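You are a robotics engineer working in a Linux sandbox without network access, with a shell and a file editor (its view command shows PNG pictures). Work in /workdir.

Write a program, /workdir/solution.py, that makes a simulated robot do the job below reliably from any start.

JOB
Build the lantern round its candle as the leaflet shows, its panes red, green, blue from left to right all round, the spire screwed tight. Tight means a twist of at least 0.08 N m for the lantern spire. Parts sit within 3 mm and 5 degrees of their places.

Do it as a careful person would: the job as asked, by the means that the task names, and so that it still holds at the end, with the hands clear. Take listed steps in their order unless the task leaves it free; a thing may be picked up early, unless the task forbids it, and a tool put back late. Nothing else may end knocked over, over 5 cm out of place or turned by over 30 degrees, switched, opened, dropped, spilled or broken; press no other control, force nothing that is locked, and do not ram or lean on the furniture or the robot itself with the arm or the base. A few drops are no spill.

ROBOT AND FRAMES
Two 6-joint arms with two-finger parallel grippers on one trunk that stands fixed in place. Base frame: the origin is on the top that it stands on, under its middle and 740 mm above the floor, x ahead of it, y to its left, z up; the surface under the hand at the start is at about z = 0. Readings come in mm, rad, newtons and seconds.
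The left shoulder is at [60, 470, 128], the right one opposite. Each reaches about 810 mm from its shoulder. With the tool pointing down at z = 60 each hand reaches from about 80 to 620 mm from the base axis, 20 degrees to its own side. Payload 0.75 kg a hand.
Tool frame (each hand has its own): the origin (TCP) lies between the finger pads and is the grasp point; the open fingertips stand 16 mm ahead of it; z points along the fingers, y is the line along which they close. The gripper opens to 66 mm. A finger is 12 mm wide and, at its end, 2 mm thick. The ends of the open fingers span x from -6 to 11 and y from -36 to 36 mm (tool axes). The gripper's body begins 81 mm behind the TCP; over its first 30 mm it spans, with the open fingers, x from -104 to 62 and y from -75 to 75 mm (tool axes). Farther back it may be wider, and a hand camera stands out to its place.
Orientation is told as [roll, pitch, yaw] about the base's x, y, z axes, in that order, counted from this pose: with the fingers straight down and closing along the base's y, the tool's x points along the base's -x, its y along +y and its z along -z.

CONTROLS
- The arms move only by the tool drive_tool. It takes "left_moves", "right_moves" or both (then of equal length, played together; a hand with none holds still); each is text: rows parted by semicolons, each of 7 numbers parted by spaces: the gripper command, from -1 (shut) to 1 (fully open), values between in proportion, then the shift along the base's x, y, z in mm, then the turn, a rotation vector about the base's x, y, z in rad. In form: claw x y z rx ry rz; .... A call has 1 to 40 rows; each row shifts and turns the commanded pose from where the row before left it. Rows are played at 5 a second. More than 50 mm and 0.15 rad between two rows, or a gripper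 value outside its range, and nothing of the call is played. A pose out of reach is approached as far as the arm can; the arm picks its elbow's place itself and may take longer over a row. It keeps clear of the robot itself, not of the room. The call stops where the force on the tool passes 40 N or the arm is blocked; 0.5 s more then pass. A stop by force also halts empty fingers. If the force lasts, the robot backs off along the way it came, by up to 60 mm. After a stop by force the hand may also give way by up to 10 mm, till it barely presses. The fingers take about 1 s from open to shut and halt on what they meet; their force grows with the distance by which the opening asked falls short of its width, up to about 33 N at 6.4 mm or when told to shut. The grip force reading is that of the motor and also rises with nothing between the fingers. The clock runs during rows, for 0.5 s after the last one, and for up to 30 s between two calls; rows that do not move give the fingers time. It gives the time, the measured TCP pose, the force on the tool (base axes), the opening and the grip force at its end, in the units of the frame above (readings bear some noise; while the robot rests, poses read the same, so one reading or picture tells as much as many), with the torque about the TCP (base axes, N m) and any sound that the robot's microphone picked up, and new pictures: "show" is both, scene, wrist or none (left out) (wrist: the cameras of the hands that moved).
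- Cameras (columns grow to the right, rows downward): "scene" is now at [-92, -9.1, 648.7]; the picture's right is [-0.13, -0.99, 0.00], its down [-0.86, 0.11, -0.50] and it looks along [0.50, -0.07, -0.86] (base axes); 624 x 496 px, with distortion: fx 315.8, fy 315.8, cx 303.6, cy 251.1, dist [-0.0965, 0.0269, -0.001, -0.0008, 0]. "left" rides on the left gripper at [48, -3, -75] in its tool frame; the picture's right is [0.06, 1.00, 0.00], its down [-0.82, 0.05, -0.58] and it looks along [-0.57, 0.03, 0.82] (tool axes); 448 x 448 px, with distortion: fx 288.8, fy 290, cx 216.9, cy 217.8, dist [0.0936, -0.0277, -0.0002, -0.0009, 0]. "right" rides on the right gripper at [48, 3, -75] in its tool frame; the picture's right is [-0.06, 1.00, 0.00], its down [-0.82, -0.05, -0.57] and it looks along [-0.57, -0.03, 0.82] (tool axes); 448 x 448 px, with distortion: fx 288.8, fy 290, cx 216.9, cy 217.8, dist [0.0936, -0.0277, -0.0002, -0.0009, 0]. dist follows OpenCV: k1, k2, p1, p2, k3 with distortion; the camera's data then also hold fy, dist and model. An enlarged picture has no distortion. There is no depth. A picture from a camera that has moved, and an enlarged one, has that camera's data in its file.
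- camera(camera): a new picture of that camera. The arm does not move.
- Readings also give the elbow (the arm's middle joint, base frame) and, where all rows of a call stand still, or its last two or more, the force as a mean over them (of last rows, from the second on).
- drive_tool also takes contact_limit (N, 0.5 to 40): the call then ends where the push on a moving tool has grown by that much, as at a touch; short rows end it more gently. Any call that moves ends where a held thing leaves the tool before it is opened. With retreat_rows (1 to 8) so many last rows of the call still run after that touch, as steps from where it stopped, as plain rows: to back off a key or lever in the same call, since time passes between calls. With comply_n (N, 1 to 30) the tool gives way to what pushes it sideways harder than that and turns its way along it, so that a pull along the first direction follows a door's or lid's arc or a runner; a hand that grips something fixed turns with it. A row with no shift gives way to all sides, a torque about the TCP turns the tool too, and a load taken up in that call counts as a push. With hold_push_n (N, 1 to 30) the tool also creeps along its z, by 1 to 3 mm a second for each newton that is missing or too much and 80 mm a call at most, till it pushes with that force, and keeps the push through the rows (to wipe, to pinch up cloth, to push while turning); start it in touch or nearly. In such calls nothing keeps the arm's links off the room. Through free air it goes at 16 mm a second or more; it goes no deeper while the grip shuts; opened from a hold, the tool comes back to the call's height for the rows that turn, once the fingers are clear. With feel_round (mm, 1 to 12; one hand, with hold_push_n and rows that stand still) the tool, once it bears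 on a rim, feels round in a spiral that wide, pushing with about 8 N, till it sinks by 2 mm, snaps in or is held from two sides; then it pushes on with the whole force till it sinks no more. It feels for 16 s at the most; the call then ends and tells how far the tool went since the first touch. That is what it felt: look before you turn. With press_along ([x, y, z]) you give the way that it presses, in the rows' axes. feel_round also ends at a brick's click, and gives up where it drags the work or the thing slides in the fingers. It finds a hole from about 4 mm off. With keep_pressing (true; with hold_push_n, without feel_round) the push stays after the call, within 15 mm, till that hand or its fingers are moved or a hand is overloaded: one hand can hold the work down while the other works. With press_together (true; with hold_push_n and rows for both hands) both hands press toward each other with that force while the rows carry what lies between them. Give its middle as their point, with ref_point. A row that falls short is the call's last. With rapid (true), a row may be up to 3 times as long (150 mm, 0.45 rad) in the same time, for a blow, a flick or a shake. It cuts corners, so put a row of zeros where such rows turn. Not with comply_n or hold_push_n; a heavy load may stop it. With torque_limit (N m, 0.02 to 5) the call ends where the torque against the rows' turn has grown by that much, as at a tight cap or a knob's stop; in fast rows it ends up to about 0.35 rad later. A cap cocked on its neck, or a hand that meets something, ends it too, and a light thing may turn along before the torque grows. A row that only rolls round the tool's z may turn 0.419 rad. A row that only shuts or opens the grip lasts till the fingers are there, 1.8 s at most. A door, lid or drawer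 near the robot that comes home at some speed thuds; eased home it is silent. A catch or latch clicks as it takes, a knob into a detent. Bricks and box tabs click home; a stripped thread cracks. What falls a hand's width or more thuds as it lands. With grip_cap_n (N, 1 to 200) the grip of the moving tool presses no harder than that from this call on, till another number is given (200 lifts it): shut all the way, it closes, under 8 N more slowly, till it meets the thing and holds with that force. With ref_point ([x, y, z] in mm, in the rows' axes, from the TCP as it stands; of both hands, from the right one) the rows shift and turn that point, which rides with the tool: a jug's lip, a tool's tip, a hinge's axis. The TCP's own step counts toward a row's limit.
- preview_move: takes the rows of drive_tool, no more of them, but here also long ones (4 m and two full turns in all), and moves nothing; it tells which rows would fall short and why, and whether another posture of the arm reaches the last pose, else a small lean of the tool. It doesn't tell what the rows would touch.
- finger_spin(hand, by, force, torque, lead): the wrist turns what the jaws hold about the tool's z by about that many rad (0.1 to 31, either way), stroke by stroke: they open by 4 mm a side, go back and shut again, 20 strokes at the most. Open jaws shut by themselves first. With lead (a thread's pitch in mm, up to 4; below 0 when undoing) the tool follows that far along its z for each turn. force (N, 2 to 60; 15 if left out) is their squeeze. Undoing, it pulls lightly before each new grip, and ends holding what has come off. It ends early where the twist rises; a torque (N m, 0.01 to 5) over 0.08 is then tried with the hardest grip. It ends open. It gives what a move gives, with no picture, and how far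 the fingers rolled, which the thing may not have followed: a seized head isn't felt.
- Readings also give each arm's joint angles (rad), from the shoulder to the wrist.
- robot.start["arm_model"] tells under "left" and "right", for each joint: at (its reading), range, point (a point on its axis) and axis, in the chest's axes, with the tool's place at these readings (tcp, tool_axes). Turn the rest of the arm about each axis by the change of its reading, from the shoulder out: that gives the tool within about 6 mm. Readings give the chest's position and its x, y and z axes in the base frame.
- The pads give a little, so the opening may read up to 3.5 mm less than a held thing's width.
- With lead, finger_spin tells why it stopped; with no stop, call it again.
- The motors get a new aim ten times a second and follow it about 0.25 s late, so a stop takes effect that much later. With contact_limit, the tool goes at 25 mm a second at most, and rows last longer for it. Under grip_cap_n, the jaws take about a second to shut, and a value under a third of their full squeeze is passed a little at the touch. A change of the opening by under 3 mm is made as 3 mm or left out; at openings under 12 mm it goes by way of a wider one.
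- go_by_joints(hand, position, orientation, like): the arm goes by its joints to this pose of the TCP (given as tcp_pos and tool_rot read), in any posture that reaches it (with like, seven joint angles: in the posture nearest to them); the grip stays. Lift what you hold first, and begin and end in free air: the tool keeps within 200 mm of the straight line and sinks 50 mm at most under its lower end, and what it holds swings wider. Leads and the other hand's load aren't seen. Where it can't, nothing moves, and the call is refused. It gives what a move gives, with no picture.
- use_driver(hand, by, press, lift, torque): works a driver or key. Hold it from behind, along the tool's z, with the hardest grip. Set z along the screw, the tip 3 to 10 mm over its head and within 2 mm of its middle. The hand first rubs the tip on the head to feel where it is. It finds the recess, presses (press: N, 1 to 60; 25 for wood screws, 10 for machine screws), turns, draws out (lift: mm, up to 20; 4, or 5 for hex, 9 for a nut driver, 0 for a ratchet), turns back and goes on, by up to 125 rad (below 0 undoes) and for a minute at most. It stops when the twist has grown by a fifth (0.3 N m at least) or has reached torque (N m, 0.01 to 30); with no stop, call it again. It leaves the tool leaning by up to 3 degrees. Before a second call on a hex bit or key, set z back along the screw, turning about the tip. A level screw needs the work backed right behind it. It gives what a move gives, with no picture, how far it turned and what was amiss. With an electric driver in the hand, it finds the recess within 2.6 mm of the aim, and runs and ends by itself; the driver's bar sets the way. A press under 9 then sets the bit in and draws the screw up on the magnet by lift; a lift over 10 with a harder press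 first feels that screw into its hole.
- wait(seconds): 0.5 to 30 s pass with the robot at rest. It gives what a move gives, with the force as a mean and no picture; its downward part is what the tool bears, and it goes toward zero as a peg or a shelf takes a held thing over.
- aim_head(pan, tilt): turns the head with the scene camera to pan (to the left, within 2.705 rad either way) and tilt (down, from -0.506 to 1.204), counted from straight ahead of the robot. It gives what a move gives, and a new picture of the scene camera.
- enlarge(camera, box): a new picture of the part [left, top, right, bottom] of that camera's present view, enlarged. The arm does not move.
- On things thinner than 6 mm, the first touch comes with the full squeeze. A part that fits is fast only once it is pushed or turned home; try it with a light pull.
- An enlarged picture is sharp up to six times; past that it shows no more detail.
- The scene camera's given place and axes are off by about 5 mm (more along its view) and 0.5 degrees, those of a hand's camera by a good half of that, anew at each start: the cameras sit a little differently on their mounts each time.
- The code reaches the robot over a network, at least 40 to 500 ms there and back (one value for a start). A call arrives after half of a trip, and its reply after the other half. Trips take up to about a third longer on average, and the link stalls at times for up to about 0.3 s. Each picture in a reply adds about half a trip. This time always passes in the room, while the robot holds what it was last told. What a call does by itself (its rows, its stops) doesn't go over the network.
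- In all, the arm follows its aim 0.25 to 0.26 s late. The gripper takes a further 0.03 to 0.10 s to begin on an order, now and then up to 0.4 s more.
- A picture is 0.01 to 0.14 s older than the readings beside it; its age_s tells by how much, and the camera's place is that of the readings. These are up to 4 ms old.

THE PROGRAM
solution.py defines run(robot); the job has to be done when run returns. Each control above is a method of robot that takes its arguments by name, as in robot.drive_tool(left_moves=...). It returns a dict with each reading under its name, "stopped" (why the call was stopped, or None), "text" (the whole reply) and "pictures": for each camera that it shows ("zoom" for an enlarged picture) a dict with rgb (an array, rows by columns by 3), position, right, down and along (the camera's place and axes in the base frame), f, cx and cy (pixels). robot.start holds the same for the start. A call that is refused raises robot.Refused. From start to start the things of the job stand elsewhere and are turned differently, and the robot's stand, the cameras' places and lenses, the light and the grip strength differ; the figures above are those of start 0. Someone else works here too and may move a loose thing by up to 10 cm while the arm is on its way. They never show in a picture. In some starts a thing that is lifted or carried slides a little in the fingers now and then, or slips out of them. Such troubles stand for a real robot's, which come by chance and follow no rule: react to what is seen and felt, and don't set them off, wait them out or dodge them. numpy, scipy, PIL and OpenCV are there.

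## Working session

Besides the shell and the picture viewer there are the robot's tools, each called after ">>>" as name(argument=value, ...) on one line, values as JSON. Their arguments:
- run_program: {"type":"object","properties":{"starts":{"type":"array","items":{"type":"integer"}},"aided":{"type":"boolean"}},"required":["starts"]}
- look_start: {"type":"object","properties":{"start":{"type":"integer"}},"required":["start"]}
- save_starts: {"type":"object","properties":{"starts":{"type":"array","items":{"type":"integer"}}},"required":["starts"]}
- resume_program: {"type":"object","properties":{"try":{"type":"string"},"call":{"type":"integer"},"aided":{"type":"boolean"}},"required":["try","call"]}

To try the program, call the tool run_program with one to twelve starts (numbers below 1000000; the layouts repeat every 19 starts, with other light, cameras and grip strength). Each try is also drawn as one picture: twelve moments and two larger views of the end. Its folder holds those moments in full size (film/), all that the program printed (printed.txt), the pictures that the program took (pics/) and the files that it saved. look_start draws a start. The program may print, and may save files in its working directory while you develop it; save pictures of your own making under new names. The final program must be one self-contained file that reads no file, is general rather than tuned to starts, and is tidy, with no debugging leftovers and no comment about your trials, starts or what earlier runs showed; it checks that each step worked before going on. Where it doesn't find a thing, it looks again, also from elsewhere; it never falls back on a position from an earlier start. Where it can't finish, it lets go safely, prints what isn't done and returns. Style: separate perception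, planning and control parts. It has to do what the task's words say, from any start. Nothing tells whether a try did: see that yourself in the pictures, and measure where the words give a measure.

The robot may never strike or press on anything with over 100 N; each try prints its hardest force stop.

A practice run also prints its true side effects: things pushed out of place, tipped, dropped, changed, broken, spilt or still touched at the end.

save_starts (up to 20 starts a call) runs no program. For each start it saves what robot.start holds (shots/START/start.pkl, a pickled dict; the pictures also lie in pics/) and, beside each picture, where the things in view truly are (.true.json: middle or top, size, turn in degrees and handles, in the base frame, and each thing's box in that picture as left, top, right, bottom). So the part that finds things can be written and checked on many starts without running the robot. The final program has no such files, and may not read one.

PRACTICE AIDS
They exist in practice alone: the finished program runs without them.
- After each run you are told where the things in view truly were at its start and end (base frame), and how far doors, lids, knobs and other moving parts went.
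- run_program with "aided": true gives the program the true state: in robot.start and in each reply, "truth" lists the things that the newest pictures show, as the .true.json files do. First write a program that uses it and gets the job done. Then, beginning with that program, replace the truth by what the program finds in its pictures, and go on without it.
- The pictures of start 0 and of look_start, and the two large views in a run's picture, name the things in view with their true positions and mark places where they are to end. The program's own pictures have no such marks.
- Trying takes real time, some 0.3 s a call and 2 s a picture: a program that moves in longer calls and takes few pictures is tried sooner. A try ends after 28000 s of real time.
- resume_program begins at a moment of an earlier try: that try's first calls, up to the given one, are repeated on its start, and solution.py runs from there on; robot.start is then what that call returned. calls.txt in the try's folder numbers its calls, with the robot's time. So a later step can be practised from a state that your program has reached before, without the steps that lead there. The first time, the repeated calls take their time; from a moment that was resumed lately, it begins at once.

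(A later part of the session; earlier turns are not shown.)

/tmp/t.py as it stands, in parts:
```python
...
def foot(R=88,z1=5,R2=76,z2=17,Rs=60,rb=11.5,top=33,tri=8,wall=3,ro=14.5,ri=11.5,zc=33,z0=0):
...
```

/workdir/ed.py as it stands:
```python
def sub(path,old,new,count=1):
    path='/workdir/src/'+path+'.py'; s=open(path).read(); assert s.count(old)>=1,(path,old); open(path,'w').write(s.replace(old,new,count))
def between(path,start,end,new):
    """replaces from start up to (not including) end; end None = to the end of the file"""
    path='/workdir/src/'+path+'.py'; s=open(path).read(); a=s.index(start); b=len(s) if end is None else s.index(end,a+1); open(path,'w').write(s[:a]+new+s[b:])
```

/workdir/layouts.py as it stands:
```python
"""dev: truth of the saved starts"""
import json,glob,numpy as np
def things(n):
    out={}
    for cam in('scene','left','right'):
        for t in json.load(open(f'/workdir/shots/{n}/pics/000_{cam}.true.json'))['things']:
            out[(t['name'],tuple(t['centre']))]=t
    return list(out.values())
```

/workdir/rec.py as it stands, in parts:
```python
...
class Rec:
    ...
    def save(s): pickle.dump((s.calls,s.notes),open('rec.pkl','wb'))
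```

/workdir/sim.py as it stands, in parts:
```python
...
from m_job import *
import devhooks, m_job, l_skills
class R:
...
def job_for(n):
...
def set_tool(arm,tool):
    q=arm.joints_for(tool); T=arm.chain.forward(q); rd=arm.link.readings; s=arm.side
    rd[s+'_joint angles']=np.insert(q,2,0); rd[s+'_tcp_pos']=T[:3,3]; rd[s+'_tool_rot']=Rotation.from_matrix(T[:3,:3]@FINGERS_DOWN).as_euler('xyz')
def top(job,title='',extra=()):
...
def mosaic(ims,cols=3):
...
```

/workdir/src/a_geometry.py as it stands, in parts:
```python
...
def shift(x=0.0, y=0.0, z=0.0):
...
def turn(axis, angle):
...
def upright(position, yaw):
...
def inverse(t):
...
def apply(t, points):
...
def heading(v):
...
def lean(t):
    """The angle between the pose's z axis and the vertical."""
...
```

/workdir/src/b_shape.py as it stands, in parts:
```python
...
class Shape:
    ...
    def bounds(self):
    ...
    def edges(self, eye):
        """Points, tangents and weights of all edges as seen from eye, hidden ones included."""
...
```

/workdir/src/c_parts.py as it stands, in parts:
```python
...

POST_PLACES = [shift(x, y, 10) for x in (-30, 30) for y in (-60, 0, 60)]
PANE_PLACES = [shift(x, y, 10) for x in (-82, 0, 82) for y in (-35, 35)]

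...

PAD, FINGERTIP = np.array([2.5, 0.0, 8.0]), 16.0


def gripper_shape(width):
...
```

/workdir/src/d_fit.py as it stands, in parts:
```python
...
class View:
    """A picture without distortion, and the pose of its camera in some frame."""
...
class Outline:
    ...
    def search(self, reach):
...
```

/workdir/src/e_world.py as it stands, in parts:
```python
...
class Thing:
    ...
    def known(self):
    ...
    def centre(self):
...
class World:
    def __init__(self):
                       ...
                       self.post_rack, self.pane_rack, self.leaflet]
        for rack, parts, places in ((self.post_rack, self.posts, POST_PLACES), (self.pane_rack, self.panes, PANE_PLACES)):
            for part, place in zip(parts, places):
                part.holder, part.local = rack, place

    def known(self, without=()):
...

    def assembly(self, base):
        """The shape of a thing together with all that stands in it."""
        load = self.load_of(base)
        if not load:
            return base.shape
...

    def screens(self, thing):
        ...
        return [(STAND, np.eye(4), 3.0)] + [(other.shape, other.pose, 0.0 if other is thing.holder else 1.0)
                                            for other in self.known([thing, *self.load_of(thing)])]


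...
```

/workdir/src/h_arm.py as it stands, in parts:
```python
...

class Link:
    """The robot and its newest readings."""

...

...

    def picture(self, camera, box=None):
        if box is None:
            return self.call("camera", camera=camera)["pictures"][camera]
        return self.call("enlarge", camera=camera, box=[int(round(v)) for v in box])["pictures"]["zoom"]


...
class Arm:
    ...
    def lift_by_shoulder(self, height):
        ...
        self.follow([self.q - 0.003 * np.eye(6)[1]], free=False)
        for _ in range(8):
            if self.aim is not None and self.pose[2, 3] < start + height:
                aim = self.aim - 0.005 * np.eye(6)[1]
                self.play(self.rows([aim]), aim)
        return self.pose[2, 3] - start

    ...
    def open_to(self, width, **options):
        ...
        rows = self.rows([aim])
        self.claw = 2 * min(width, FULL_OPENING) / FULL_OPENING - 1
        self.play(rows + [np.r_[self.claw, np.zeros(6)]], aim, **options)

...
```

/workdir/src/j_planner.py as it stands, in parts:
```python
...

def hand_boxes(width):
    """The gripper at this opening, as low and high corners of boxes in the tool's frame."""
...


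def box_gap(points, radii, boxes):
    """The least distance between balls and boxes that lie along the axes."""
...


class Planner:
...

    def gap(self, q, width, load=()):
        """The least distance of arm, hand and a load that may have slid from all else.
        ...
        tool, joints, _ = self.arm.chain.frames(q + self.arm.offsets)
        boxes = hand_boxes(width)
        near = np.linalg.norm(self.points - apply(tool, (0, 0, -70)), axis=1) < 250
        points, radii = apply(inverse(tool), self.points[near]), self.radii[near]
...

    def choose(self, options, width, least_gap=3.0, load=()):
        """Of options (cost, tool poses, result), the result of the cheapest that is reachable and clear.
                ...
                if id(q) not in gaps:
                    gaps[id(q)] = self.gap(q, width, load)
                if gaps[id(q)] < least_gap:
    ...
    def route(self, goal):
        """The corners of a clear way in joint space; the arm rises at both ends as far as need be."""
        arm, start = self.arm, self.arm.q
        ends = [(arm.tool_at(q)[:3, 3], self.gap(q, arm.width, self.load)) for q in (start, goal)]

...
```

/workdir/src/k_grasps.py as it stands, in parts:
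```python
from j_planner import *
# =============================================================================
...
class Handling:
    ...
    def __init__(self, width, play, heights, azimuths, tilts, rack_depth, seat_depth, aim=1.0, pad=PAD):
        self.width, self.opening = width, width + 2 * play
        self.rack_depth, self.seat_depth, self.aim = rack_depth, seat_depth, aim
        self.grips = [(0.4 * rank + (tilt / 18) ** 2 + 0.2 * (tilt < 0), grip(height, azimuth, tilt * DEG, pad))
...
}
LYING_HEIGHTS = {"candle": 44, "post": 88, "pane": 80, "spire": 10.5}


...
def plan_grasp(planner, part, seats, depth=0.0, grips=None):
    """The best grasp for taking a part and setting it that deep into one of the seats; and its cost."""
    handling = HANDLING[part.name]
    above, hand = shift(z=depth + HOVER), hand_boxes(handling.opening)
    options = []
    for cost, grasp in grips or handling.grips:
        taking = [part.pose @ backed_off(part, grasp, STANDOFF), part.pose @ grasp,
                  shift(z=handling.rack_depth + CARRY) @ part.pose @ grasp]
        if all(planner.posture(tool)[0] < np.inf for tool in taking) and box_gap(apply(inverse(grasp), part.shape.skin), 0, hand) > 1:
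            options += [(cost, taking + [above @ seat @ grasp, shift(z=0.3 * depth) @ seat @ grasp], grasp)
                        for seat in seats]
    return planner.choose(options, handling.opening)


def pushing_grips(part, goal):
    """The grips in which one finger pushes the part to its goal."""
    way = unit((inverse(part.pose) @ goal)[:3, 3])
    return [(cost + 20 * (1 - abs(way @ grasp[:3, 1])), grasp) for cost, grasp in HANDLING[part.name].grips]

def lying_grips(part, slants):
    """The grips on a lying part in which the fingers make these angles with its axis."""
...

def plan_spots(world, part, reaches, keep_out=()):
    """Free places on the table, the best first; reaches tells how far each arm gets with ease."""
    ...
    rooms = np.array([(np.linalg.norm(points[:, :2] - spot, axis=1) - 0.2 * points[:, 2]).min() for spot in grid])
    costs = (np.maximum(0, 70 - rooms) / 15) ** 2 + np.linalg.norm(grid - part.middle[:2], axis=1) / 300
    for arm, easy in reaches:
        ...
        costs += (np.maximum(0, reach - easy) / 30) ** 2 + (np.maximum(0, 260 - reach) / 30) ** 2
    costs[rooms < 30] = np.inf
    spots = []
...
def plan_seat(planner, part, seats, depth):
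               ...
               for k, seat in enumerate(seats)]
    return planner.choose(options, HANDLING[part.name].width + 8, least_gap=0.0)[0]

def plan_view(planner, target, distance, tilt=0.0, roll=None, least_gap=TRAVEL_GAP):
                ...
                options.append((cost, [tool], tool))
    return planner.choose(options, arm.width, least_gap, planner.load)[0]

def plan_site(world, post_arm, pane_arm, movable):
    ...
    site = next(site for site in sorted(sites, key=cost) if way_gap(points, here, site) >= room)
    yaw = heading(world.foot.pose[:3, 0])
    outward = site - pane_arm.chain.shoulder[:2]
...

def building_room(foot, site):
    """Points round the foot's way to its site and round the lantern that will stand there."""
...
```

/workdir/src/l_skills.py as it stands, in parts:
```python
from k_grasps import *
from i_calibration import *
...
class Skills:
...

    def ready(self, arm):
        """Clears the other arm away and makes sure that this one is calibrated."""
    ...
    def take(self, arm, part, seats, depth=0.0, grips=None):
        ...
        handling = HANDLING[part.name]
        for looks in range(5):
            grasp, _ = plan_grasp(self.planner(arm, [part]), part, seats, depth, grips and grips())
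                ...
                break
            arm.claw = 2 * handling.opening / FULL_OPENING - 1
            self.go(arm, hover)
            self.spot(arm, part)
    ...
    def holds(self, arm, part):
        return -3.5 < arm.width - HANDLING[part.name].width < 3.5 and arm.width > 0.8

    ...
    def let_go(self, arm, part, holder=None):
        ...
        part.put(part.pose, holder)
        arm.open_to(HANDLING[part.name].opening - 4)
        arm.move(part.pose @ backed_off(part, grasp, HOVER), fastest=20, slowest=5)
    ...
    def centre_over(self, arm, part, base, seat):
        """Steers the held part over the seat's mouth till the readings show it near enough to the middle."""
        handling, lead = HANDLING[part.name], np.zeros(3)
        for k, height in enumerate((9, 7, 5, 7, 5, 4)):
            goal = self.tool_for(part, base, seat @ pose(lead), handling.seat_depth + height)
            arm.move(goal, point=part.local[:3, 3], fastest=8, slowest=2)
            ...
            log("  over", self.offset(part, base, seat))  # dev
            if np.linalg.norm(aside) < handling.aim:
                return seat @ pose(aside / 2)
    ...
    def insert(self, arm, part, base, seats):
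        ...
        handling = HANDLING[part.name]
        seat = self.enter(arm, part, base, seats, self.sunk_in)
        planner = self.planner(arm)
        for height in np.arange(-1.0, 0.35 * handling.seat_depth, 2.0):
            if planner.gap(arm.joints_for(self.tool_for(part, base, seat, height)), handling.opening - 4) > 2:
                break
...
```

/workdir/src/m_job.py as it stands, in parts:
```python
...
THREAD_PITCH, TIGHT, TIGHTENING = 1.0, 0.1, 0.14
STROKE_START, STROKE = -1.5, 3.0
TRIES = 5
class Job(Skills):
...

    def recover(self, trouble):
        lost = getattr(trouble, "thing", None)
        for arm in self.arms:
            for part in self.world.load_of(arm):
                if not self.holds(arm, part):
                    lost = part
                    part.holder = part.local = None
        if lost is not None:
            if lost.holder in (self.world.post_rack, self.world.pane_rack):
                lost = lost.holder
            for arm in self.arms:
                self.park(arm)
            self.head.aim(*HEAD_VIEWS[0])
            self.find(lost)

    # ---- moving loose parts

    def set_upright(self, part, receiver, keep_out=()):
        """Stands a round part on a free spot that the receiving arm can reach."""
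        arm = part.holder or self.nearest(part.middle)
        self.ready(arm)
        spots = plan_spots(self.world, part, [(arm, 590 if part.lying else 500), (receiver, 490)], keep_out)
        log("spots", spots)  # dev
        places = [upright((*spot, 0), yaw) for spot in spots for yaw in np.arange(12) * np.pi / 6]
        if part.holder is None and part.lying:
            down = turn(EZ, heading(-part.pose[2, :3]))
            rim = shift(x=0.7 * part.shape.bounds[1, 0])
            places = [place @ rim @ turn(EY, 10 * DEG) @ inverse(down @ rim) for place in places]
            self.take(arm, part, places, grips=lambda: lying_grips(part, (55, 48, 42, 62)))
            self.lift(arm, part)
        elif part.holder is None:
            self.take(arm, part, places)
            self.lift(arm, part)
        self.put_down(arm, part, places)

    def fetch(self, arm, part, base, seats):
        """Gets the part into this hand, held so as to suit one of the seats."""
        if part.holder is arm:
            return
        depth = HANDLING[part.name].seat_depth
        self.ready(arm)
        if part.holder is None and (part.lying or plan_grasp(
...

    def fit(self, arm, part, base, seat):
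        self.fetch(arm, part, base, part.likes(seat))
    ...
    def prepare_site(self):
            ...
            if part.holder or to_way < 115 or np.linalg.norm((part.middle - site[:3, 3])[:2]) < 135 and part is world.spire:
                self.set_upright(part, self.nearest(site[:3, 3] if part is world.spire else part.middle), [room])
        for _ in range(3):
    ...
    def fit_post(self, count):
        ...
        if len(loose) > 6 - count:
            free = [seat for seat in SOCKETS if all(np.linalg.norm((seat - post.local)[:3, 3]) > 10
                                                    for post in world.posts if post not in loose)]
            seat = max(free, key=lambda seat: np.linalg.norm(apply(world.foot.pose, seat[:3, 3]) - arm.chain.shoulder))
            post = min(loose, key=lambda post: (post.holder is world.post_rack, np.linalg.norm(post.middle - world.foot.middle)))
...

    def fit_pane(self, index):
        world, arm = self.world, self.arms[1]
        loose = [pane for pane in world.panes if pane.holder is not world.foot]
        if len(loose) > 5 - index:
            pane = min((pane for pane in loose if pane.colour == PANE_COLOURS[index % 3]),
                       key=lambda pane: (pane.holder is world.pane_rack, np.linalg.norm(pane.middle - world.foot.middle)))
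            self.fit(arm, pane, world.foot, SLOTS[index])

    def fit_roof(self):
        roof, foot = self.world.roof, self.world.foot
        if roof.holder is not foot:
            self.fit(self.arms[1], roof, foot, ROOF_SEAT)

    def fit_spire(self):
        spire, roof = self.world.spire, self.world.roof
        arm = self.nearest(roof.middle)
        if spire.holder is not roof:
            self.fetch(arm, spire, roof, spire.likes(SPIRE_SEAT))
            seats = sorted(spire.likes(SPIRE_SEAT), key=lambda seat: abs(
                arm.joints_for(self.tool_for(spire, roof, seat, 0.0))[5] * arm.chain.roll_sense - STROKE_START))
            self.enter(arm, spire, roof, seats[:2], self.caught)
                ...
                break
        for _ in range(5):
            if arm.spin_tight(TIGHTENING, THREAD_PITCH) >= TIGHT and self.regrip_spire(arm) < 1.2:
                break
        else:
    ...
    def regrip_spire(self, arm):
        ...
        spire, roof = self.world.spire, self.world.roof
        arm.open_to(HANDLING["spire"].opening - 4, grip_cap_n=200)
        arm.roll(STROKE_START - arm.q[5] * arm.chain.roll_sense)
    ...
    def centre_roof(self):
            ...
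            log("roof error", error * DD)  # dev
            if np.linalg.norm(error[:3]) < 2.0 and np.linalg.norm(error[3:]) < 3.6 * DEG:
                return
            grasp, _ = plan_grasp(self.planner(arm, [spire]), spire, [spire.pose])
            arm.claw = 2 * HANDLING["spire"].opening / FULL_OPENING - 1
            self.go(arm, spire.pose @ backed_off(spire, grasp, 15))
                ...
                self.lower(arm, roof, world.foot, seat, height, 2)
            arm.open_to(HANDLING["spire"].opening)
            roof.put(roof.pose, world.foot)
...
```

View /workdir/view/a.png

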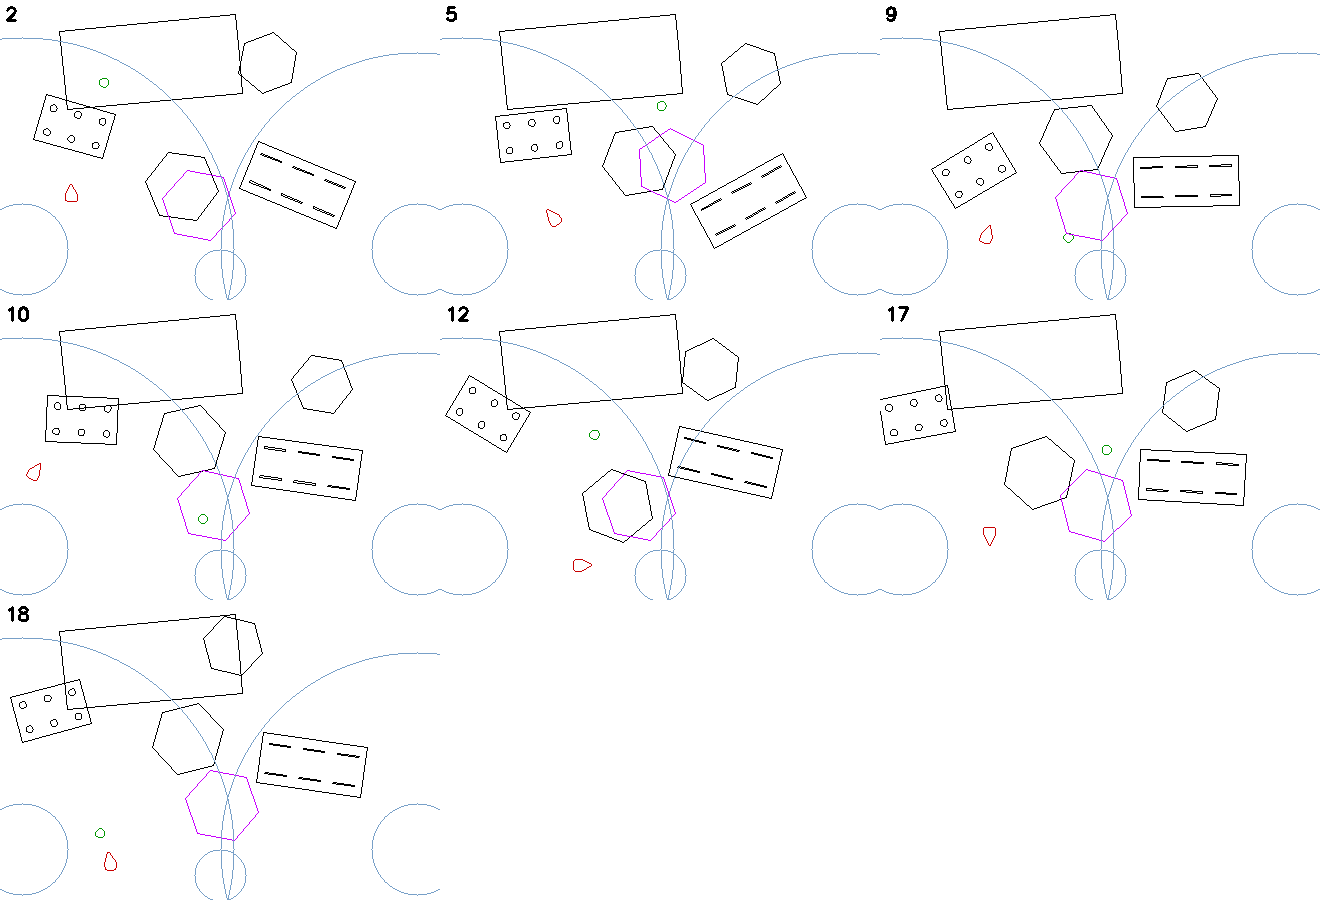

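```bash
cd /workdir && cp -r src src_033 && python - <<'E'
from ed import *
# ---- world
sub('e_world','''    def assembly(self, base):
        """The shape of a thing together with all that stands in it."""
        load = self.load_of(base)
''','''    def rack_of(self, part):
        return {"post": self.post_rack, "pane": self.pane_rack}.get(part.name)

    def free(self, base, places):
        """Those places in a rack or the foot in which nothing stands."""
        return [place for place in places
                if all(np.linalg.norm((place - part.local)[:3, 3]) > 10 for part in self.load_of(base))]

    def firm_load(self, base):
        """All that stands in a thing, except the roof, which has play."""
        return [thing for thing in self.load_of(base) if thing is not self.roof]

    def assembly(self, base):
        """The shape of a thing together with what stands in it."""
        load = self.firm_load(base)
''')
sub('e_world','self.known([thing, *self.load_of(thing)])]','self.known([thing, *self.firm_load(thing)])]')
sub('e_world','''        for rack, parts, places in ((self.post_rack, self.posts, POST_PLACES), (self.pane_rack, self.panes, PANE_PLACES)):
            for part, place in zip(parts, places):
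                part.holder, part.local = rack, place
''','''        for part, place in zip(self.posts + self.panes, RACK_PLACES["post"] + RACK_PLACES["pane"]):
            part.holder, part.local = self.rack_of(part), place
''')
sub('c_parts','''POST_PLACES = [shift(x, y, 10) for x in (-30, 30) for y in (-60, 0, 60)]
PANE_PLACES = [shift(x, y, 10) for x in (-82, 0, 82) for y in (-35, 35)]''','''RACK_PLACES = {"post": [shift(x, y, 10) for x in (-30, 30) for y in (-60, 0, 60)],
               "pane": [shift(x, y, 10) for x in (-82, 0, 82) for y in (-35, 35)]}''')
# ---- grasps
sub('k_grasps','''        self.width, self.opening = width, width + 2 * play
''','''        self.width, self.play = width, play
''')
sub('k_grasps','''LYING_HEIGHTS = {"candle": 44, "post": 88, "pane": 80, "spire": 10.5}
''','''LYING_HEIGHTS = {"candle": 44, "post": 80, "pane": 62, "spire": 10.5}
SLANTED, SQUARE = (55, 48, 42, 62), (90, 105, 75, 120, 60)


def grip_width(part, grasp):
    """How wide the part is between the fingers; a pane may be held by its faces or by its edges."""
    return PANE_WIDTH if part.name == "pane" and abs(grasp[0, 1]) > 0.7 else HANDLING[part.name].width


def opening_for(part, grasp):
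    return min(FULL_OPENING, grip_width(part, grasp) + 2 * HANDLING[part.name].play)


def depth_in(part, base):
    handling = HANDLING[part.name]
    return handling.rack_depth if base.name.endswith("rack") else handling.seat_depth
''')
between('k_grasps','    handling = HANDLING[part.name]\n    above','def pushing_grips','''    handling = HANDLING[part.name]
    grips = grips or handling.grips
    above, opening = shift(z=depth + HOVER), opening_for(part, grips[0][1])
    options = []
    for cost, grasp in grips:
        taking = [part.pose @ backed_off(part, grasp, STANDOFF), part.pose @ grasp,
                  shift(z=handling.rack_depth + CARRY) @ part.pose @ grasp]
        if (all(planner.posture(tool)[0] < np.inf for tool in taking)
                and box_gap(apply(inverse(grasp), part.shape.skin), 0, hand_boxes(opening)) > 1):
            options += [(cost, taking + [above @ seat @ grasp, shift(z=0.3 * depth) @ seat @ grasp], grasp)
                        for seat in seats]
    return planner.choose(options, opening)


''')
between('k_grasps','def lying_grips','def plan_spots','''def underside(part):
    """The turn about a lying part's axis that takes its x axis to the side on which it lies."""
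    angle = heading(-part.pose[2, :3])
    return turn(EZ, np.copysign(np.pi / 2, angle) if part.name == "pane" else angle)


def lying_grips(part, slants):
    """The grips on a lying part in which the fingers make these angles with its axis.

    On a thin part they are drawn back till the fingertips reach just to its underside.
    """
    floor = apply(inverse(underside(part)), part.shape.corners)[:, 0].max()
    grips = []
    for rank, slant in enumerate(slants):
        for azimuth, sign in ((0, 1), (np.pi, -1)):
            grasp = grip(LYING_HEIGHTS[part.name], azimuth, sign * slant * DEG)
            beyond = apply(grasp, FINGER_END)[:, 0].max() - floor
            grips.append((0.3 * rank, underside(part) @ shift(x=-max(0.0, beyond)) @ grasp))
    return grips


def standing_places(part, spots):
    """Upright poses at the spots. A part that was lying is set on its rim, from where it rocks upright."""
    places = [upright((*spot, 0), yaw) for spot in spots for yaw in np.arange(12) * np.pi / 6]
    if part.holder is not None or not part.lying:
        return places
    rim = shift(x=0.7 * part.shape.bounds[1, 0])
    return [place @ rim @ turn(EY, 10 * DEG) @ inverse(underside(part) @ rim) for place in places]


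def lying_places(part, spots, towards):
    """Poses at the spots in which a lying part is level and points roughly at a given point."""
    level = turn(EY, np.pi / 2) @ inverse(underside(part))
    return [part.settled(upright((*spot, 0), heading(towards[:2] - spot) + yaw * DEG) @ level @ pose(-part.centre))
            for spot in spots for yaw in (0, -30, 30)]


''')
sub('k_grasps','return planner.choose(options, HANDLING[part.name].width + 8, least_gap=0.0)[0]','return planner.choose(options, grip_width(part, grasp) + 8, least_gap=0.0)[0]')
between('k_grasps','    yaw = heading(world.foot.pose[:3, 0])','def building_room','''    return shift(*(site - here)) @ world.foot.pose


''')
sub('c_parts','''PAD, FINGERTIP = np.array([2.5, 0.0, 8.0]), 16.0
''','''PAD, FINGERTIP = np.array([2.5, 0.0, 8.0]), 16.0
FINGER_END = np.array([[-1.85, 0, FINGERTIP], [8.04, 0, FINGERTIP]])
''')
# ---- skills
sub('l_skills','''        handling = HANDLING[part.name]
        for looks in range(5):''','''        for looks in range(5):''')
sub('l_skills','''            arm.claw = 2 * handling.opening / FULL_OPENING - 1
            self.go(arm, hover)''','''            arm.claw = claw_for(opening_for(part, grasp))
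            self.go(arm, hover)''')
sub('l_skills','''        return -3.5 < arm.width - HANDLING[part.name].width < 3.5 and arm.width > 0.8''','''        return abs(arm.width - grip_width(part, inverse(part.local))) < 3.5 and arm.width > 0.8''')
sub('l_skills','''arm.open_to(HANDLING[part.name].opening - 4)''','''arm.open_to(opening_for(part, grasp) - 4)''')
sub('l_skills','''        depth = HANDLING[part.name].seat_depth
        k = plan_seat''','''        depth = depth_in(part, base)
        k = plan_seat''')
sub('l_skills','''        handling, lead = HANDLING[part.name], np.zeros(3)''','''        lead = np.zeros(3)''')
sub('l_skills','''handling.seat_depth + height)''','''depth_in(part, base) + height)''')
sub('l_skills','''< handling.aim:''','''< HANDLING[part.name].aim:''')
sub('l_skills','''        depth = HANDLING[part.name].seat_depth
        for _ in range(8):''','''        depth = depth_in(part, base)
        for _ in range(8):''')
sub('l_skills','''        depth = HANDLING[part.name].seat_depth
        if self.offset''','''        depth = depth_in(part, base)
        if self.offset''')
sub('l_skills','''        handling = HANDLING[part.name]
        seat = self.enter(arm, part, base, seats, self.sunk_in)
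        planner = self.planner(arm)
        for height in np.arange(-1.0, 0.35 * handling.seat_depth, 2.0):
            if planner.gap(arm.joints_for(self.tool_for(part, base, seat, height)), handling.opening - 4) > 2:''','''        seat = self.enter(arm, part, base, seats, self.sunk_in)
        planner, opening = self.planner(arm), opening_for(part, inverse(part.local)) - 4
        for height in np.arange(-1.0, 0.35 * depth_in(part, base), 2.0):
            if planner.gap(arm.joints_for(self.tool_for(part, base, seat, height)), opening) > 2:''')
sub('l_skills','''    def ready(self, arm):''','''    def withdraw(self, arm):
        """Draws the hand and its load straight up, out from among the things."""
        planner, rise = self.planner(arm), 0.0
        for height in np.arange(0.0, 160.0, 15.0):
            strain, q = planner.posture(shift(z=height) @ arm.pose)
            if strain < np.inf:
                rise = height
                if planner.gap(q, arm.width, planner.load) > 5:
                    break
        if rise:
            self.hoist(arm, rise)

    def ready(self, arm):''')
sub('h_arm','''class Link:''','''def claw_for(width):
    return 2 * min(width, FULL_OPENING) / FULL_OPENING - 1


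class Link:''')
sub('h_arm','''        self.claw = 2 * min(width, FULL_OPENING) / FULL_OPENING - 1
''','''        self.claw = claw_for(width)
''')
sub('h_arm','by=8.0','by=4.0')
# ---- job
between('m_job','    def recover(self','    def fit(self','''    def recover(self, trouble):
        lost = getattr(trouble, "thing", None)
        for arm in self.arms:
            for part in self.world.load_of(arm):
                if not self.holds(arm, part):
                    lost = part
                    part.holder = part.local = None
            if not self.world.load_of(arm):
                arm.open_to(max(arm.width + 8, 20), grip_cap_n=200)
            if self.world.leaflet.known:
                self.withdraw(arm)
        if lost is not None:
            if lost.holder in (self.world.post_rack, self.world.pane_rack):
                lost = lost.holder
            for arm in self.arms:
                self.park(arm)
            self.head.aim(*HEAD_VIEWS[0])
            self.find(lost)

    # ---- moving loose parts

    def lay_out(self, part, receiver, keep_out):
        """Lays a lying part where the receiving arm can take it at a slant."""
        arm = self.nearest(part.middle)
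        self.ready(arm)
        spots = plan_spots(self.world, part, [(arm, 520), (receiver, 560)], keep_out, 80)
        places = lying_places(part, spots, receiver.chain.shoulder)
        log("lay out", spots)  # dev
        self.take(arm, part, places, grips=lambda: lying_grips(part, SQUARE))
        self.lift(arm, part)
        self.put_down(arm, part, places)

    def stand(self, part, receiver, keep_out=()):
        """Stands a part where the receiving arm can take it: in its rack, or else on a free spot."""
        world, rack = self.world, self.world.rack_of(part)
        arm = part.holder if part.holder in self.arms else self.nearest((rack or part).middle)
        depth = depth_in(part, rack) if rack else 0.0
        grips = lambda: lying_grips(part, SLANTED) if part.lying else None
        for laid_out in (False, True):
            self.ready(arm)
            if rack:
                free = sorted(world.free(rack, RACK_PLACES[part.name]),
                              key=lambda place: np.linalg.norm(apply(rack.pose, place[:3, 3]) - receiver.chain.shoulder))
                turns = np.arange(0, 360, 180 if part.name == "pane" else 30) * DEG
                seats = [place @ turn(EZ, angle) for place in free[:3 if arm is receiver else 1] for angle in turns]
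                places = [rack.pose @ seat for seat in seats]
            else:
                reaches = [(arm, 590 if part.lying else 500), (receiver, 490)]
                places = standing_places(part, plan_spots(world, part, reaches, keep_out))
            if part.holder is arm or laid_out or not part.lying:
                break
            if plan_grasp(self.planner(arm, [part]), part, places, depth, grips())[0] is not None:
                break
            self.lay_out(part, arm, keep_out)
        if part.holder is not arm:
            self.take(arm, part, places, depth, grips)
            self.lift(arm, part)
        if rack:
            self.insert(arm, part, rack, seats)
        else:
            self.put_down(arm, part, places)

    def grasp_cost(self, arm, part, base, seats):
        return plan_grasp(self.planner(arm, [part]), part, [base.pose @ seat for seat in seats], depth_in(part, base))[1]

    def fetch(self, arm, part, base, seats):
        """Gets the part into this hand, held so as to suit one of the seats."""
        if part.holder is arm:
            return
        self.ready(arm)
        if part.holder in self.arms or part.lying or self.grasp_cost(arm, part, base, seats) == np.inf:
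            self.stand(part, arm)
            self.ready(arm)
        self.take(arm, part, [base.pose @ seat for seat in seats], depth_in(part, base))
        self.lift(arm, part)

''')
sub('m_job','self.set_upright(part, self.nearest(site','self.stand(part, self.nearest(site')
sub('m_job','''            free = [seat for seat in SOCKETS if all(np.linalg.norm((seat - post.local)[:3, 3]) > 10
                                                    for post in world.posts if post not in loose)]
            seat = max(free, key''','''            seat = max(world.free(world.foot, SOCKETS), key''')
between('m_job','    def fit_pane','    def fit_roof','''    def fit_pane(self, index):
        world, seat = self.world, SLOTS[index]
        loose = [pane for pane in world.panes if pane.holder is not world.foot]
        if len(loose) > 5 - index:
            panes = sorted((pane for pane in loose if pane.colour == PANE_COLOURS[index % 3]),
                           key=lambda pane: (pane.holder is world.pane_rack, pane.middle[1]))
            self.fit(*self.choose_pane(panes, seat), world.foot, seat)

    def choose_pane(self, panes, seat):
        """The arm and the pane for a slot. The left arm helps out where the right one cannot reach."""
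        left, right = self.arms
        if panes[0].holder is not self.world.pane_rack:
            return panes[0].holder or right, panes[0]
        for arm, pane in [(right, pane) for pane in panes] + [(left, pane) for pane in panes]:
            self.ready(arm)
            if self.grasp_cost(arm, pane, self.world.foot, pane.likes(seat)) < np.inf:
                return arm, pane
        return left, panes[-1]

''')
sub('m_job','''        for _ in range(5):
            if arm.spin_tight(TIGHTENING, THREAD_PITCH) >= TIGHT and self.regrip_spire(arm) < 1.2:
                break''','''        for _ in range(8):
            twist = arm.spin_tight(TIGHTENING, THREAD_PITCH)
            if self.regrip_spire(arm) < 1.2 and twist >= TIGHT:
                break''')
sub('m_job','''arm.open_to(HANDLING["spire"].opening - 4, grip_cap_n=200)''','''arm.open_to(STROKE_OPENING, grip_cap_n=200)''')
sub('m_job','STROKE_START, STROKE = -1.5, 3.0','STROKE_START, STROKE, STROKE_OPENING = -1.5, 3.0, 40.0')
sub('m_job','''            if np.linalg.norm(error[:3]) < 2.0 and np.linalg.norm(error[3:]) < 3.6 * DEG:''','''            if np.linalg.norm(error[:2]) < 2.4 and abs(error[2]) < 3 and np.linalg.norm(error[3:]) < 4.2 * DEG:''')
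sub('m_job','''arm.claw = 2 * HANDLING["spire"].opening / FULL_OPENING - 1''','''arm.claw = claw_for(opening_for(spire, grasp))''')
sub('m_job','''arm.open_to(HANDLING["spire"].opening)''','''arm.open_to(STROKE_OPENING)''')
sub('k_grasps','''def plan_spots(world, part, reaches, keep_out=()):''','''def plan_spots(world, part, reaches, keep_out=(), room=70):''')
sub('k_grasps','np.maximum(0, 70 - rooms)','np.maximum(0, room - rooms)')
sub('k_grasps','costs[rooms < 30] = np.inf','costs[rooms < part.centre[2] + 15] = np.inf')
E
grep -n "\.opening\|POST_PLACES\|PANE_PLACES" src/*.py; grep -n "found leaflet" runs/03[23]*/log.txt | cut -c1-120
```

```text
runs/032_start22/log.txt:3:  11.7 c6 found leaflet [483.48 243.55 151.19] 3.70
runs/032_start24/log.txt:3:  12.1 c6 found leaflet [464.36 242.   152.19] 1.63
runs/032_start26/log.txt:3:  11.2 c6 found leaflet [498.04 241.77 140.  ] 0.94
runs/033_start27/log.txt:8:  15.9 c13 found leaflet [475.55  49.12 141.93] 2.89
runs/033_start28/log.txt:3:  11.2 c6 found leaflet [475.3  182.24 146.8 ] 2.73
runs/033_start29/log.txt:8:  20.7 c13 found leaflet [503.27 143.65 140.59] 1.07
runs/033_start30/log.txt:5:  10.1 c9 found leaflet [474.42  70.84 137.9 ] 3.96
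runs/033_start31/log.txt:6:  16.8 c10 found leaflet [533.47 322.98 144.22] 1.53
runs/033_start32/log.txt:3:  13.4 c6 found leaflet [516.45 110.06 147.02] 2.15
```

```bash
cd /workdir && cat >> sim.py <<'E'
# ---- dry run: arms teleport, perception is perfect
import h_arm, f_survey, time
def set_q(arm,q):
    T=arm.chain.forward(q); rd=arm.link.readings; s=arm.side
    rd[s+'_joint angles']=np.insert(q,2,0); rd[s+'_tcp_pos']=T[:3,3]; rd[s+'_tool_rot']=Rotation.from_matrix(T[:3,:3]@FINGERS_DOWN).as_euler('xyz')
EVENTS=[]
def dry():
    import os; os.chdir('/tmp')
    def follow(self,path,free=True,**o):
        set_q(self,np.array(path)[-1])
        if self.claw>-1: self.link.readings[self.side+'_width']=(self.claw+1)*33
        return True
    def open_to(self,w,**o): self.claw=claw_for(w); self.link.readings[self.side+'_width']=w
    Arm.follow=follow; Arm.regain_aim=lambda s:None; Arm.open_to=open_to
    Arm.roll=lambda s,a,**o:(set_q(s,s.q+a*s.chain.roll_sense*np.eye(6)[5]),True)[1]; Arm.spin_tight=lambda s,t,l:t
    Skills.sight=lambda s,arm,thing,r,t:thing.pose; Skills.check_grip=lambda s,a,p:None; Skills.calibrate=lambda s,a:None; Skills.caught=lambda *a:True
    old=Skills.close_on
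    def close_on(s,arm,part,grasp):
        old(s,arm,part,grasp); arm.link.readings[arm.side+'_width']=grip_width(part,grasp)
        EVENTS.append('%s:%s%d'%(arm.side[0],part.name[:4],round(180-lean(arm.pose)/DEG)))
    Skills.close_on=close_on
    Job.survey=lambda s:None; Job.regrip_spire=lambda s,a:0.0
    for m in list(sys.modules.values()):
        if getattr(m,'log',None) is devhooks.log and m is not devhooks: m.log=lambda *a:None
def with_leaflet(n):
    job=job_for(n); W=job.world; import os
    f=f'/workdir/shots/{n}/leaflet.npy'
    if not os.path.exists(f):
        f_survey.show=lambda *a:None
        v=View(job.link.readings['pictures']['scene']); p=search(lambda *a:v,World(),World().leaflet)
        if p is None: print('no leaflet',n); p=upright((430,150,0),0)
        np.save(f,W.leaflet.settled(p))
    W.leaflet.put(np.load(f)); return job
def dry_run(job,first=0,last=99):
    EVENTS.clear()
    for name,step in list(job.steps())[first:last]:
        try: step()
        except Trouble as e: EVENTS.append(f'!!! {name}: {e}'); return False
    return True
E
cat > t30.py <<'E'
from sim import *
dry()
for n in map(int,sys.argv[1:]):
    t=time.time(); job=with_leaflet(n); dry_run(job); print(n,'%.0fs'%(time.time()-t),np.round(job.world.foot.middle[:2]),' '.join(EVENTS),flush=True)
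E
(python t30.py 0 2 4 6 8 10 12 14 16 18 > /tmp/a.txt 2>&1 & python t30.py 1 3 5 7 9 11 13 15 17 > /tmp/b.txt 2>&1; wait); cat /tmp/a.txt /tmp/b.txt
```

```text
0 45s [165. -20.] l:foot0 r:cand0 l:post10 l:post10 l:post10 l:post0 l:post0 l:post0 r:pane0 r:pane0 r:pane0 r:pane0 r:pane0 r:pane0 r:roof0 l:spir42 r:spir0
2 24s [165.  50.] l:foot0 l:cand0 l:post0 l:post0 l:post0 l:post0 l:post0 l:post0 r:pane8 r:pane0 r:pane0 r:pane8 r:pane32 !!! slide in pane 5 (green): the pane cannot be set in as it is held
4 37s [185. -25.] l:foot0 r:cand0 l:post20 l:post10 l:post10 l:post0 l:post0 l:post0 r:pane0 r:pane0 r:pane0 r:pane8 r:pane8 r:pane0 r:roof12 l:spir35 r:spir0
6 28s [180. -25.] r:foot0 l:cand0 l:post20 l:post10 l:post10 l:post0 l:post0 l:post0 r:pane0 r:pane0 r:pane0 r:pane8 r:pane8 r:pane0 r:roof0 l:spir0 !!! screw the spire tight: the left arm has no grasp for the spire
no leaflet 8
8 35s [180. -25.] l:cand0 l:spir28 r:foot0 l:cand0 l:post10 l:post10 l:post0 l:post0 l:post0 l:post0 r:pane0 r:pane0 r:pane0 r:pane8 r:pane8 r:pane0 r:roof0 r:spir0
10 36s [165.  15.] l:cand0 l:foot0 l:cand0 l:post10 l:post0 l:post0 l:post0 l:post0 l:post0 r:pane0 r:pane8 l:pane24 r:pane8 r:pane0 r:pane0 r:roof12 l:spir28 l:spir0
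12 41s [165.  50.] l:foot0 l:cand0 l:post0 l:post0 l:post0 l:post0 l:post0 l:post0 l:pane24 r:pane8 r:pane0 r:pane0 r:pane8 r:pane24 r:roof12 l:spir0 l:spir35 l:spir0
14 41s [185. -25.] r:foot0 l:cand0 l:post20 l:post10 l:post10 l:post0 l:post0 l:post0 r:pane8 r:pane0 r:pane0 r:pane0 r:pane0 r:pane0 r:roof0 l:spir42 r:spir0
16 35s [180. -25.] l:cand0 l:foot0 l:cand0 l:post10 l:post10 l:post10 l:post0 l:post0 l:post0 r:pane0 r:pane8 r:pane8 r:pane0 r:pane0 r:pane0 r:roof12 l:spir35 r:spir0
18 30s [165.   0.] l:foot0 l:cand0 l:post10 l:post0 l:post0 l:post0 l:post0 l:post0 r:pane8 r:pane0 r:pane8 r:pane0 r:pane0 r:pane0 r:roof36 l:spir35 l:spir0
1 4s [226. -33.] l:spir15 !!! bring the foot within reach of both hands: the left arm has no grasp for the spire
3 39s [165. -20.] l:foot0 l:cand0 l:post10 l:post10 l:post10 l:post0 l:post0 l:post0 r:pane0 r:pane0 r:pane0 r:pane8 r:pane0 r:pane0 r:roof0 l:spir35 r:spir0
5 39s [260. -30.] l:foot0 r:cand12 l:post20 l:post20 l:post10 l:post10 l:post0 l:post0 r:pane8 r:pane0 r:pane0 r:pane0 r:pane8 r:pane8 r:roof0 l:spir42 r:spir0
7 32s [185. -25.] r:foot0 l:cand0 l:post10 l:post10 l:post0 l:post0 l:post0 l:post0 r:pane8 r:pane8 r:pane0 r:pane0 r:pane0 r:pane0 r:roof12 l:spir42 r:spir0
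9 18s [165.  20.] l:cand0 l:foot0 l:cand0 l:post0 l:post0 l:post0 l:post0 l:post0 l:post0 r:pane0 r:pane8 r:pane32 !!! slide in pane 3 (blue): the pane cannot be set in as it is held
11 3s [ 195. -107.] l:spir0 !!! bring the foot within reach of both hands: the left arm has no grasp for the spire
13 42s [215.  -5.] l:foot0 r:cand0 l:post10 l:post10 l:post0 l:post0 l:post0 l:post0 r:pane8 r:pane8 r:pane0 r:pane0 r:pane8 r:pane16 r:roof12 l:spir0 l:spir35 r:spir0
15 39s [185. -25.] l:cand0 r:foot0 l:cand0 l:post10 l:post10 l:post10 l:post0 l:post0 l:post0 r:pane0 r:pane8 r:pane0 r:pane0 r:pane0 r:pane0 r:roof0 l:spir35 r:spir0
17 35s [165.  10.] l:foot0 r:cand0 l:post10 l:post0 l:post0 l:post0 l:post0 l:post0 r:pane8 r:pane0 r:pane0 r:pane0 r:pane8 r:pane0 l:pane32 r:roof12 l:spir35 l:spir0
```

```bash
cd /workdir && python - <<'E'
from ed import *
between('j_planner','def hand_boxes','def box_gap','''def hand_boxes(width, opening=0.0):
    """The gripper, as low and high corners of boxes in the tool's frame; the fingers may open from their width."""
    inner, outer = width / 2, max(width, opening) / 2
    fingers = [((x0, y0, z0), (x1, y1, z1)) for z0, z1, x0, x1, thick in FINGER_SECTIONS
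               for y0, y1 in ((inner, outer + thick), (-outer - thick, -inner))]
    return np.array(PALM_BOXES + fingers, float)


''')
sub('j_planner','def gap(self, q, width, load=()):','def gap(self, q, boxes, load=()):')
sub('j_planner','        boxes = hand_boxes(width)\n        near','        near')
sub('j_planner','def choose(self, options, width,','def choose(self, options, boxes,')
sub('j_planner','self.gap(q, width, load)','self.gap(q, boxes, load)')
sub('j_planner','arm, start = self.arm, self.arm.q\n','arm, start, boxes = self.arm, self.arm.q, hand_boxes(self.arm.width)\n')
sub('j_planner','self.gap(q, arm.width, self.load)','self.gap(q, boxes, self.load)',2)
sub('k_grasps','return planner.choose(options, opening)','return planner.choose(options, hand_boxes(grip_width(part, grips[0][1]), opening))')
sub('k_grasps','planner.choose(options, grip_width(part, grasp) + 8, least_gap=0.0)','planner.choose(options, hand_boxes(planner.arm.width, planner.arm.width + 8), least_gap=0.0)')
sub('k_grasps','planner.choose(options, arm.width, least_gap','planner.choose(options, hand_boxes(arm.width), least_gap')
sub('l_skills','planner.gap(q, arm.width, planner.load)','planner.gap(q, hand_boxes(arm.width), planner.load)')
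sub('l_skills','''        planner, opening = self.planner(arm), opening_for(part, inverse(part.local)) - 4''','''        planner, hand = self.planner(arm), hand_boxes(arm.width, opening_for(part, inverse(part.local)) - 4)''')
sub('l_skills','seat, height)), opening) > 2','seat, height)), hand) > 2')
E
cat > t31.py <<'E'
from sim import *
dry(); ims=[]
for n in (6,1,11):
    job=with_leaflet(n); dry_run(job); W=job.world; arm=job.arms[0]; sp=W.spire
    ims.append(top(job,n))
    spots=plan_spots(W,sp,[(arm,590),(job.nearest(W.foot.middle),490)]); print(n,sp.middle,heading(sp.pose[:3,2])/DEG,spots)
    P=job.planner(arm,[sp])
    for c,g in lying_grips(sp,SLANTED):
        out=[]
        for T in [sp.pose@backed_off(sp,g,35),sp.pose@g,shift(z=38)@sp.pose@g]:
            s,q=P.posture(T); out.append('%.0f %.1f/%s'%(arm.chain.stretch(T),s,'-' if s==np.inf else '%.0f'%P.gap(q,hand_boxes(28,44))))
        res=[]
        for pl in standing_places(sp,spots):
            s,q=P.posture(pl@g); s2,q2=P.posture(shift(z=12)@pl@g)
            if max(s,s2)<np.inf: res.append(round(P.gap(q,hand_boxes(28,44))))
        print('  ',out,res,np.round(arm.chain.solve(sp.pose@g),2))
mosaic(ims)
E
python t31.py
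```

```text
6 [260. 225.  14.] 129.25186257058039 [array([335., -60.]), array([  80., -150.]), array([335., -15.])]
   ['200 inf/-', '213 inf/-', '226 inf/-'] [-44, 10, 10, -39, -43, -43, -18, -37, -43, -43, 10, 10, 10, -21] [ 0.89 -0.07  2.62  3.13  0.02  0.01]
   ['205 inf/-', '218 inf/-', '231 inf/-'] [-41, -5, -5, -38, -44, -42, -22, -39, -43, -44, -5, -5, -5, -21] [ 0.89 -0.07  2.6   2.19  0.   -2.42]
   ['167 inf/-', '190 inf/-', '201 inf/-'] [-37, 10, 10, -30, -43, -37, -7, -4, -38, -37, -31, 10, 10, 10, -21] [ 0.89 -0.05  2.7   3.14  0.24  0.  ]
   ['172 inf/-', '194 inf/-', '206 inf/-'] [-40, 10, 10, -32, -43, -38, -26, -42, -39, -31, 7, 10, 10, -21] [ 0.89 -0.06  2.68  3.14  0.22  3.14]
   ['139 inf/-', '172 inf/-', '182 inf/-'] [-24, 11, 11, -4, -19, -31, -21, -2, 1, -21, -22, -20, 11, 11, 11, -4, -15] [ 0.89 -0.01  2.76  3.14  0.45 -0.  ]
   ['144 inf/-', '176 inf/-', '186 inf/-'] [-29, 11, 11, -27, -34, -26, -21, -25, -26, -23, 11, 11, 11, -18] [ 0.89 -0.02  2.75  3.14  0.42  3.14]
   ['233 inf/-', '237 inf/-', '251 inf/-'] [-43, 10, 10, -42, -44, -42, -39, -38, -41, -44, 8, 10, 10, -20] [ 0.89 -0.06  2.53  0.    0.18  3.14]
   ['238 0.9/76', '242 inf/-', '256 1.1/54'] [-43, -40, -40, -44, -44, -42, -43, -41, -45, -44, -40, -40, -40, -40] [ 0.89 -0.06  2.52  0.    0.2  -0.  ]
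1 [ 80. 135.  14.] 93.43236159884111 [array([  80., -120.]), array([ 125., -135.]), array([ 95., -75.])]
   ['217 inf/-', '231 inf/-', '243 inf/-'] [-3, 3, -27, -41, -5, -5, -1, -16, -41, -3, -4, 4, -24, -36] [ 1.51 -0.02  2.55  3.1   0.    0.04]
   ['222 inf/-', '236 inf/-', '248 inf/-'] [-26, -17, -31, -40, -21, -21, -21, -26, -41, -26, -18, -5, -27, -38] [ 1.51 -0.02  2.54  0.02  0.01 -0.03]
   ['183 inf/-', '209 inf/-', '219 inf/-'] [8, 9, -15, -41, 3, 3, 5, 10, -2, -39, 3, 3, 3, -15, -31] [ 1.51 -0.    2.63  3.14  0.22  0.  ]
   ['188 inf/-', '213 inf/-', '224 inf/-'] [-12, -10, -22, -43, -12, -11, 0, -19, -18, -42, -14, -9, 4, -21, -31] [ 1.51 -0.01  2.62  3.14  0.2  -3.14]
   ['156 inf/-', '191 inf/-', '200 inf/-'] [11, 9, 1, -5, -23, 11, 11, 10, 11, 11, -22, 11, 11, 0, -16, -9, -20] [ 1.51  0.03  2.7   3.14  0.43 -0.  ]
   ['160 inf/-', '195 inf/-', '204 inf/-'] [0, -1, -15, -27, 0, 0, 5, -20, -15, -26, -2, -1, 3, -16, -23, -23] [1.51 0.02 2.68 3.14 0.4  3.14]
   ['249 inf/-', '256 inf/-', '268 inf/-'] [-9, -4, -37, -43, -11, -12, -22, -34, -42, -10, -7, -1, -28, -40] [ 1.51 -0.01  2.47  0.    0.2   3.14]
   ['255 0.9/55', '261 inf/-', '273 1.1/54'] [-40, -40, -40, -44, -40, -40, -40, -40, -43, -40, -40, -40, -40, -40] [ 1.51 -0.01  2.45  0.    0.21 -0.  ]
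11 [200. 165.  14.] 114.7072280668109 [array([140.,  30.]), array([335., -60.]), array([275.,   0.])]
   ['217 inf/-', '232 inf/-', '243 inf/-'] [-25, -23, -9, 10, 10, 10, 10, -9, -2, -24, -24, 1, 4, -6, -19, -26, -25, -6, 10] [ 1.14 -0.02  2.55  3.09  0.01  0.05]
   ['222 inf/-', '236 inf/-', '248 inf/-'] [-28, -27, -9, -9, -5, -5, -5, -5, -17, -25, -24, -24, -5, -5, -27, -27, -25, -6, -5] [ 1.14 -0.02  2.54  0.01  0.01 -0.01]
   ['184 inf/-', '209 inf/-', '219 inf/-'] [-14, -16, -9, 2, 10, 10, 10, 10, -7, 3, -24, -24, 5, 8, 2, -19, -26, -19, -4, 10] [ 1.14 -0.    2.63  3.14  0.22  0.  ]
   ['189 inf/-', '213 inf/-', '224 inf/-'] [-19, -19, -9, -13, -12, 0, 10, 10, 10, -7, -13, -24, -24, 2, 4, -13, -19, -27, -22, -6, 10] [ 1.14 -0.01  2.62  3.14  0.2   3.14]
   ['156 inf/-', '192 inf/-', '200 inf/-'] [-4, -3, -4, 10, 10, 10, 10, 10, 11, -3, 11, -21, -21, -16, 5, 11, 10, 10, -19, -22, -18, -1, 11] [ 1.14  0.04  2.69  3.14  0.43 -0.  ]
   ['161 inf/-', '196 inf/-', '204 inf/-'] [-19, -27, -9, -2, -1, 1, 11, 11, 11, -6, -2, -23, -22, 5, 8, -2, 1, -19, -23, -18, -4, 11] [1.14 0.02 2.68 3.14 0.4  3.14]
   ['250 inf/-', '256 inf/-', '268 inf/-'] [-38, -29, -9, 4, 7, 10, 10, 10, 4, -16, -8, -23, -30, -1, -2, -11, -25, -26, -6, 10] [ 1.14 -0.01  2.47  0.    0.19  3.14]
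   ['255 0.9/104', '261 inf/-', '274 1.1/80'] [-40, -40, -40, -40, -40, -40, -40, -40, -40, -40, -40, -40, -40, -40, -40, -40, -40, -40, -40, -40] [ 1.14 -0.    2.45  0.    0.21 -0.  ]
```

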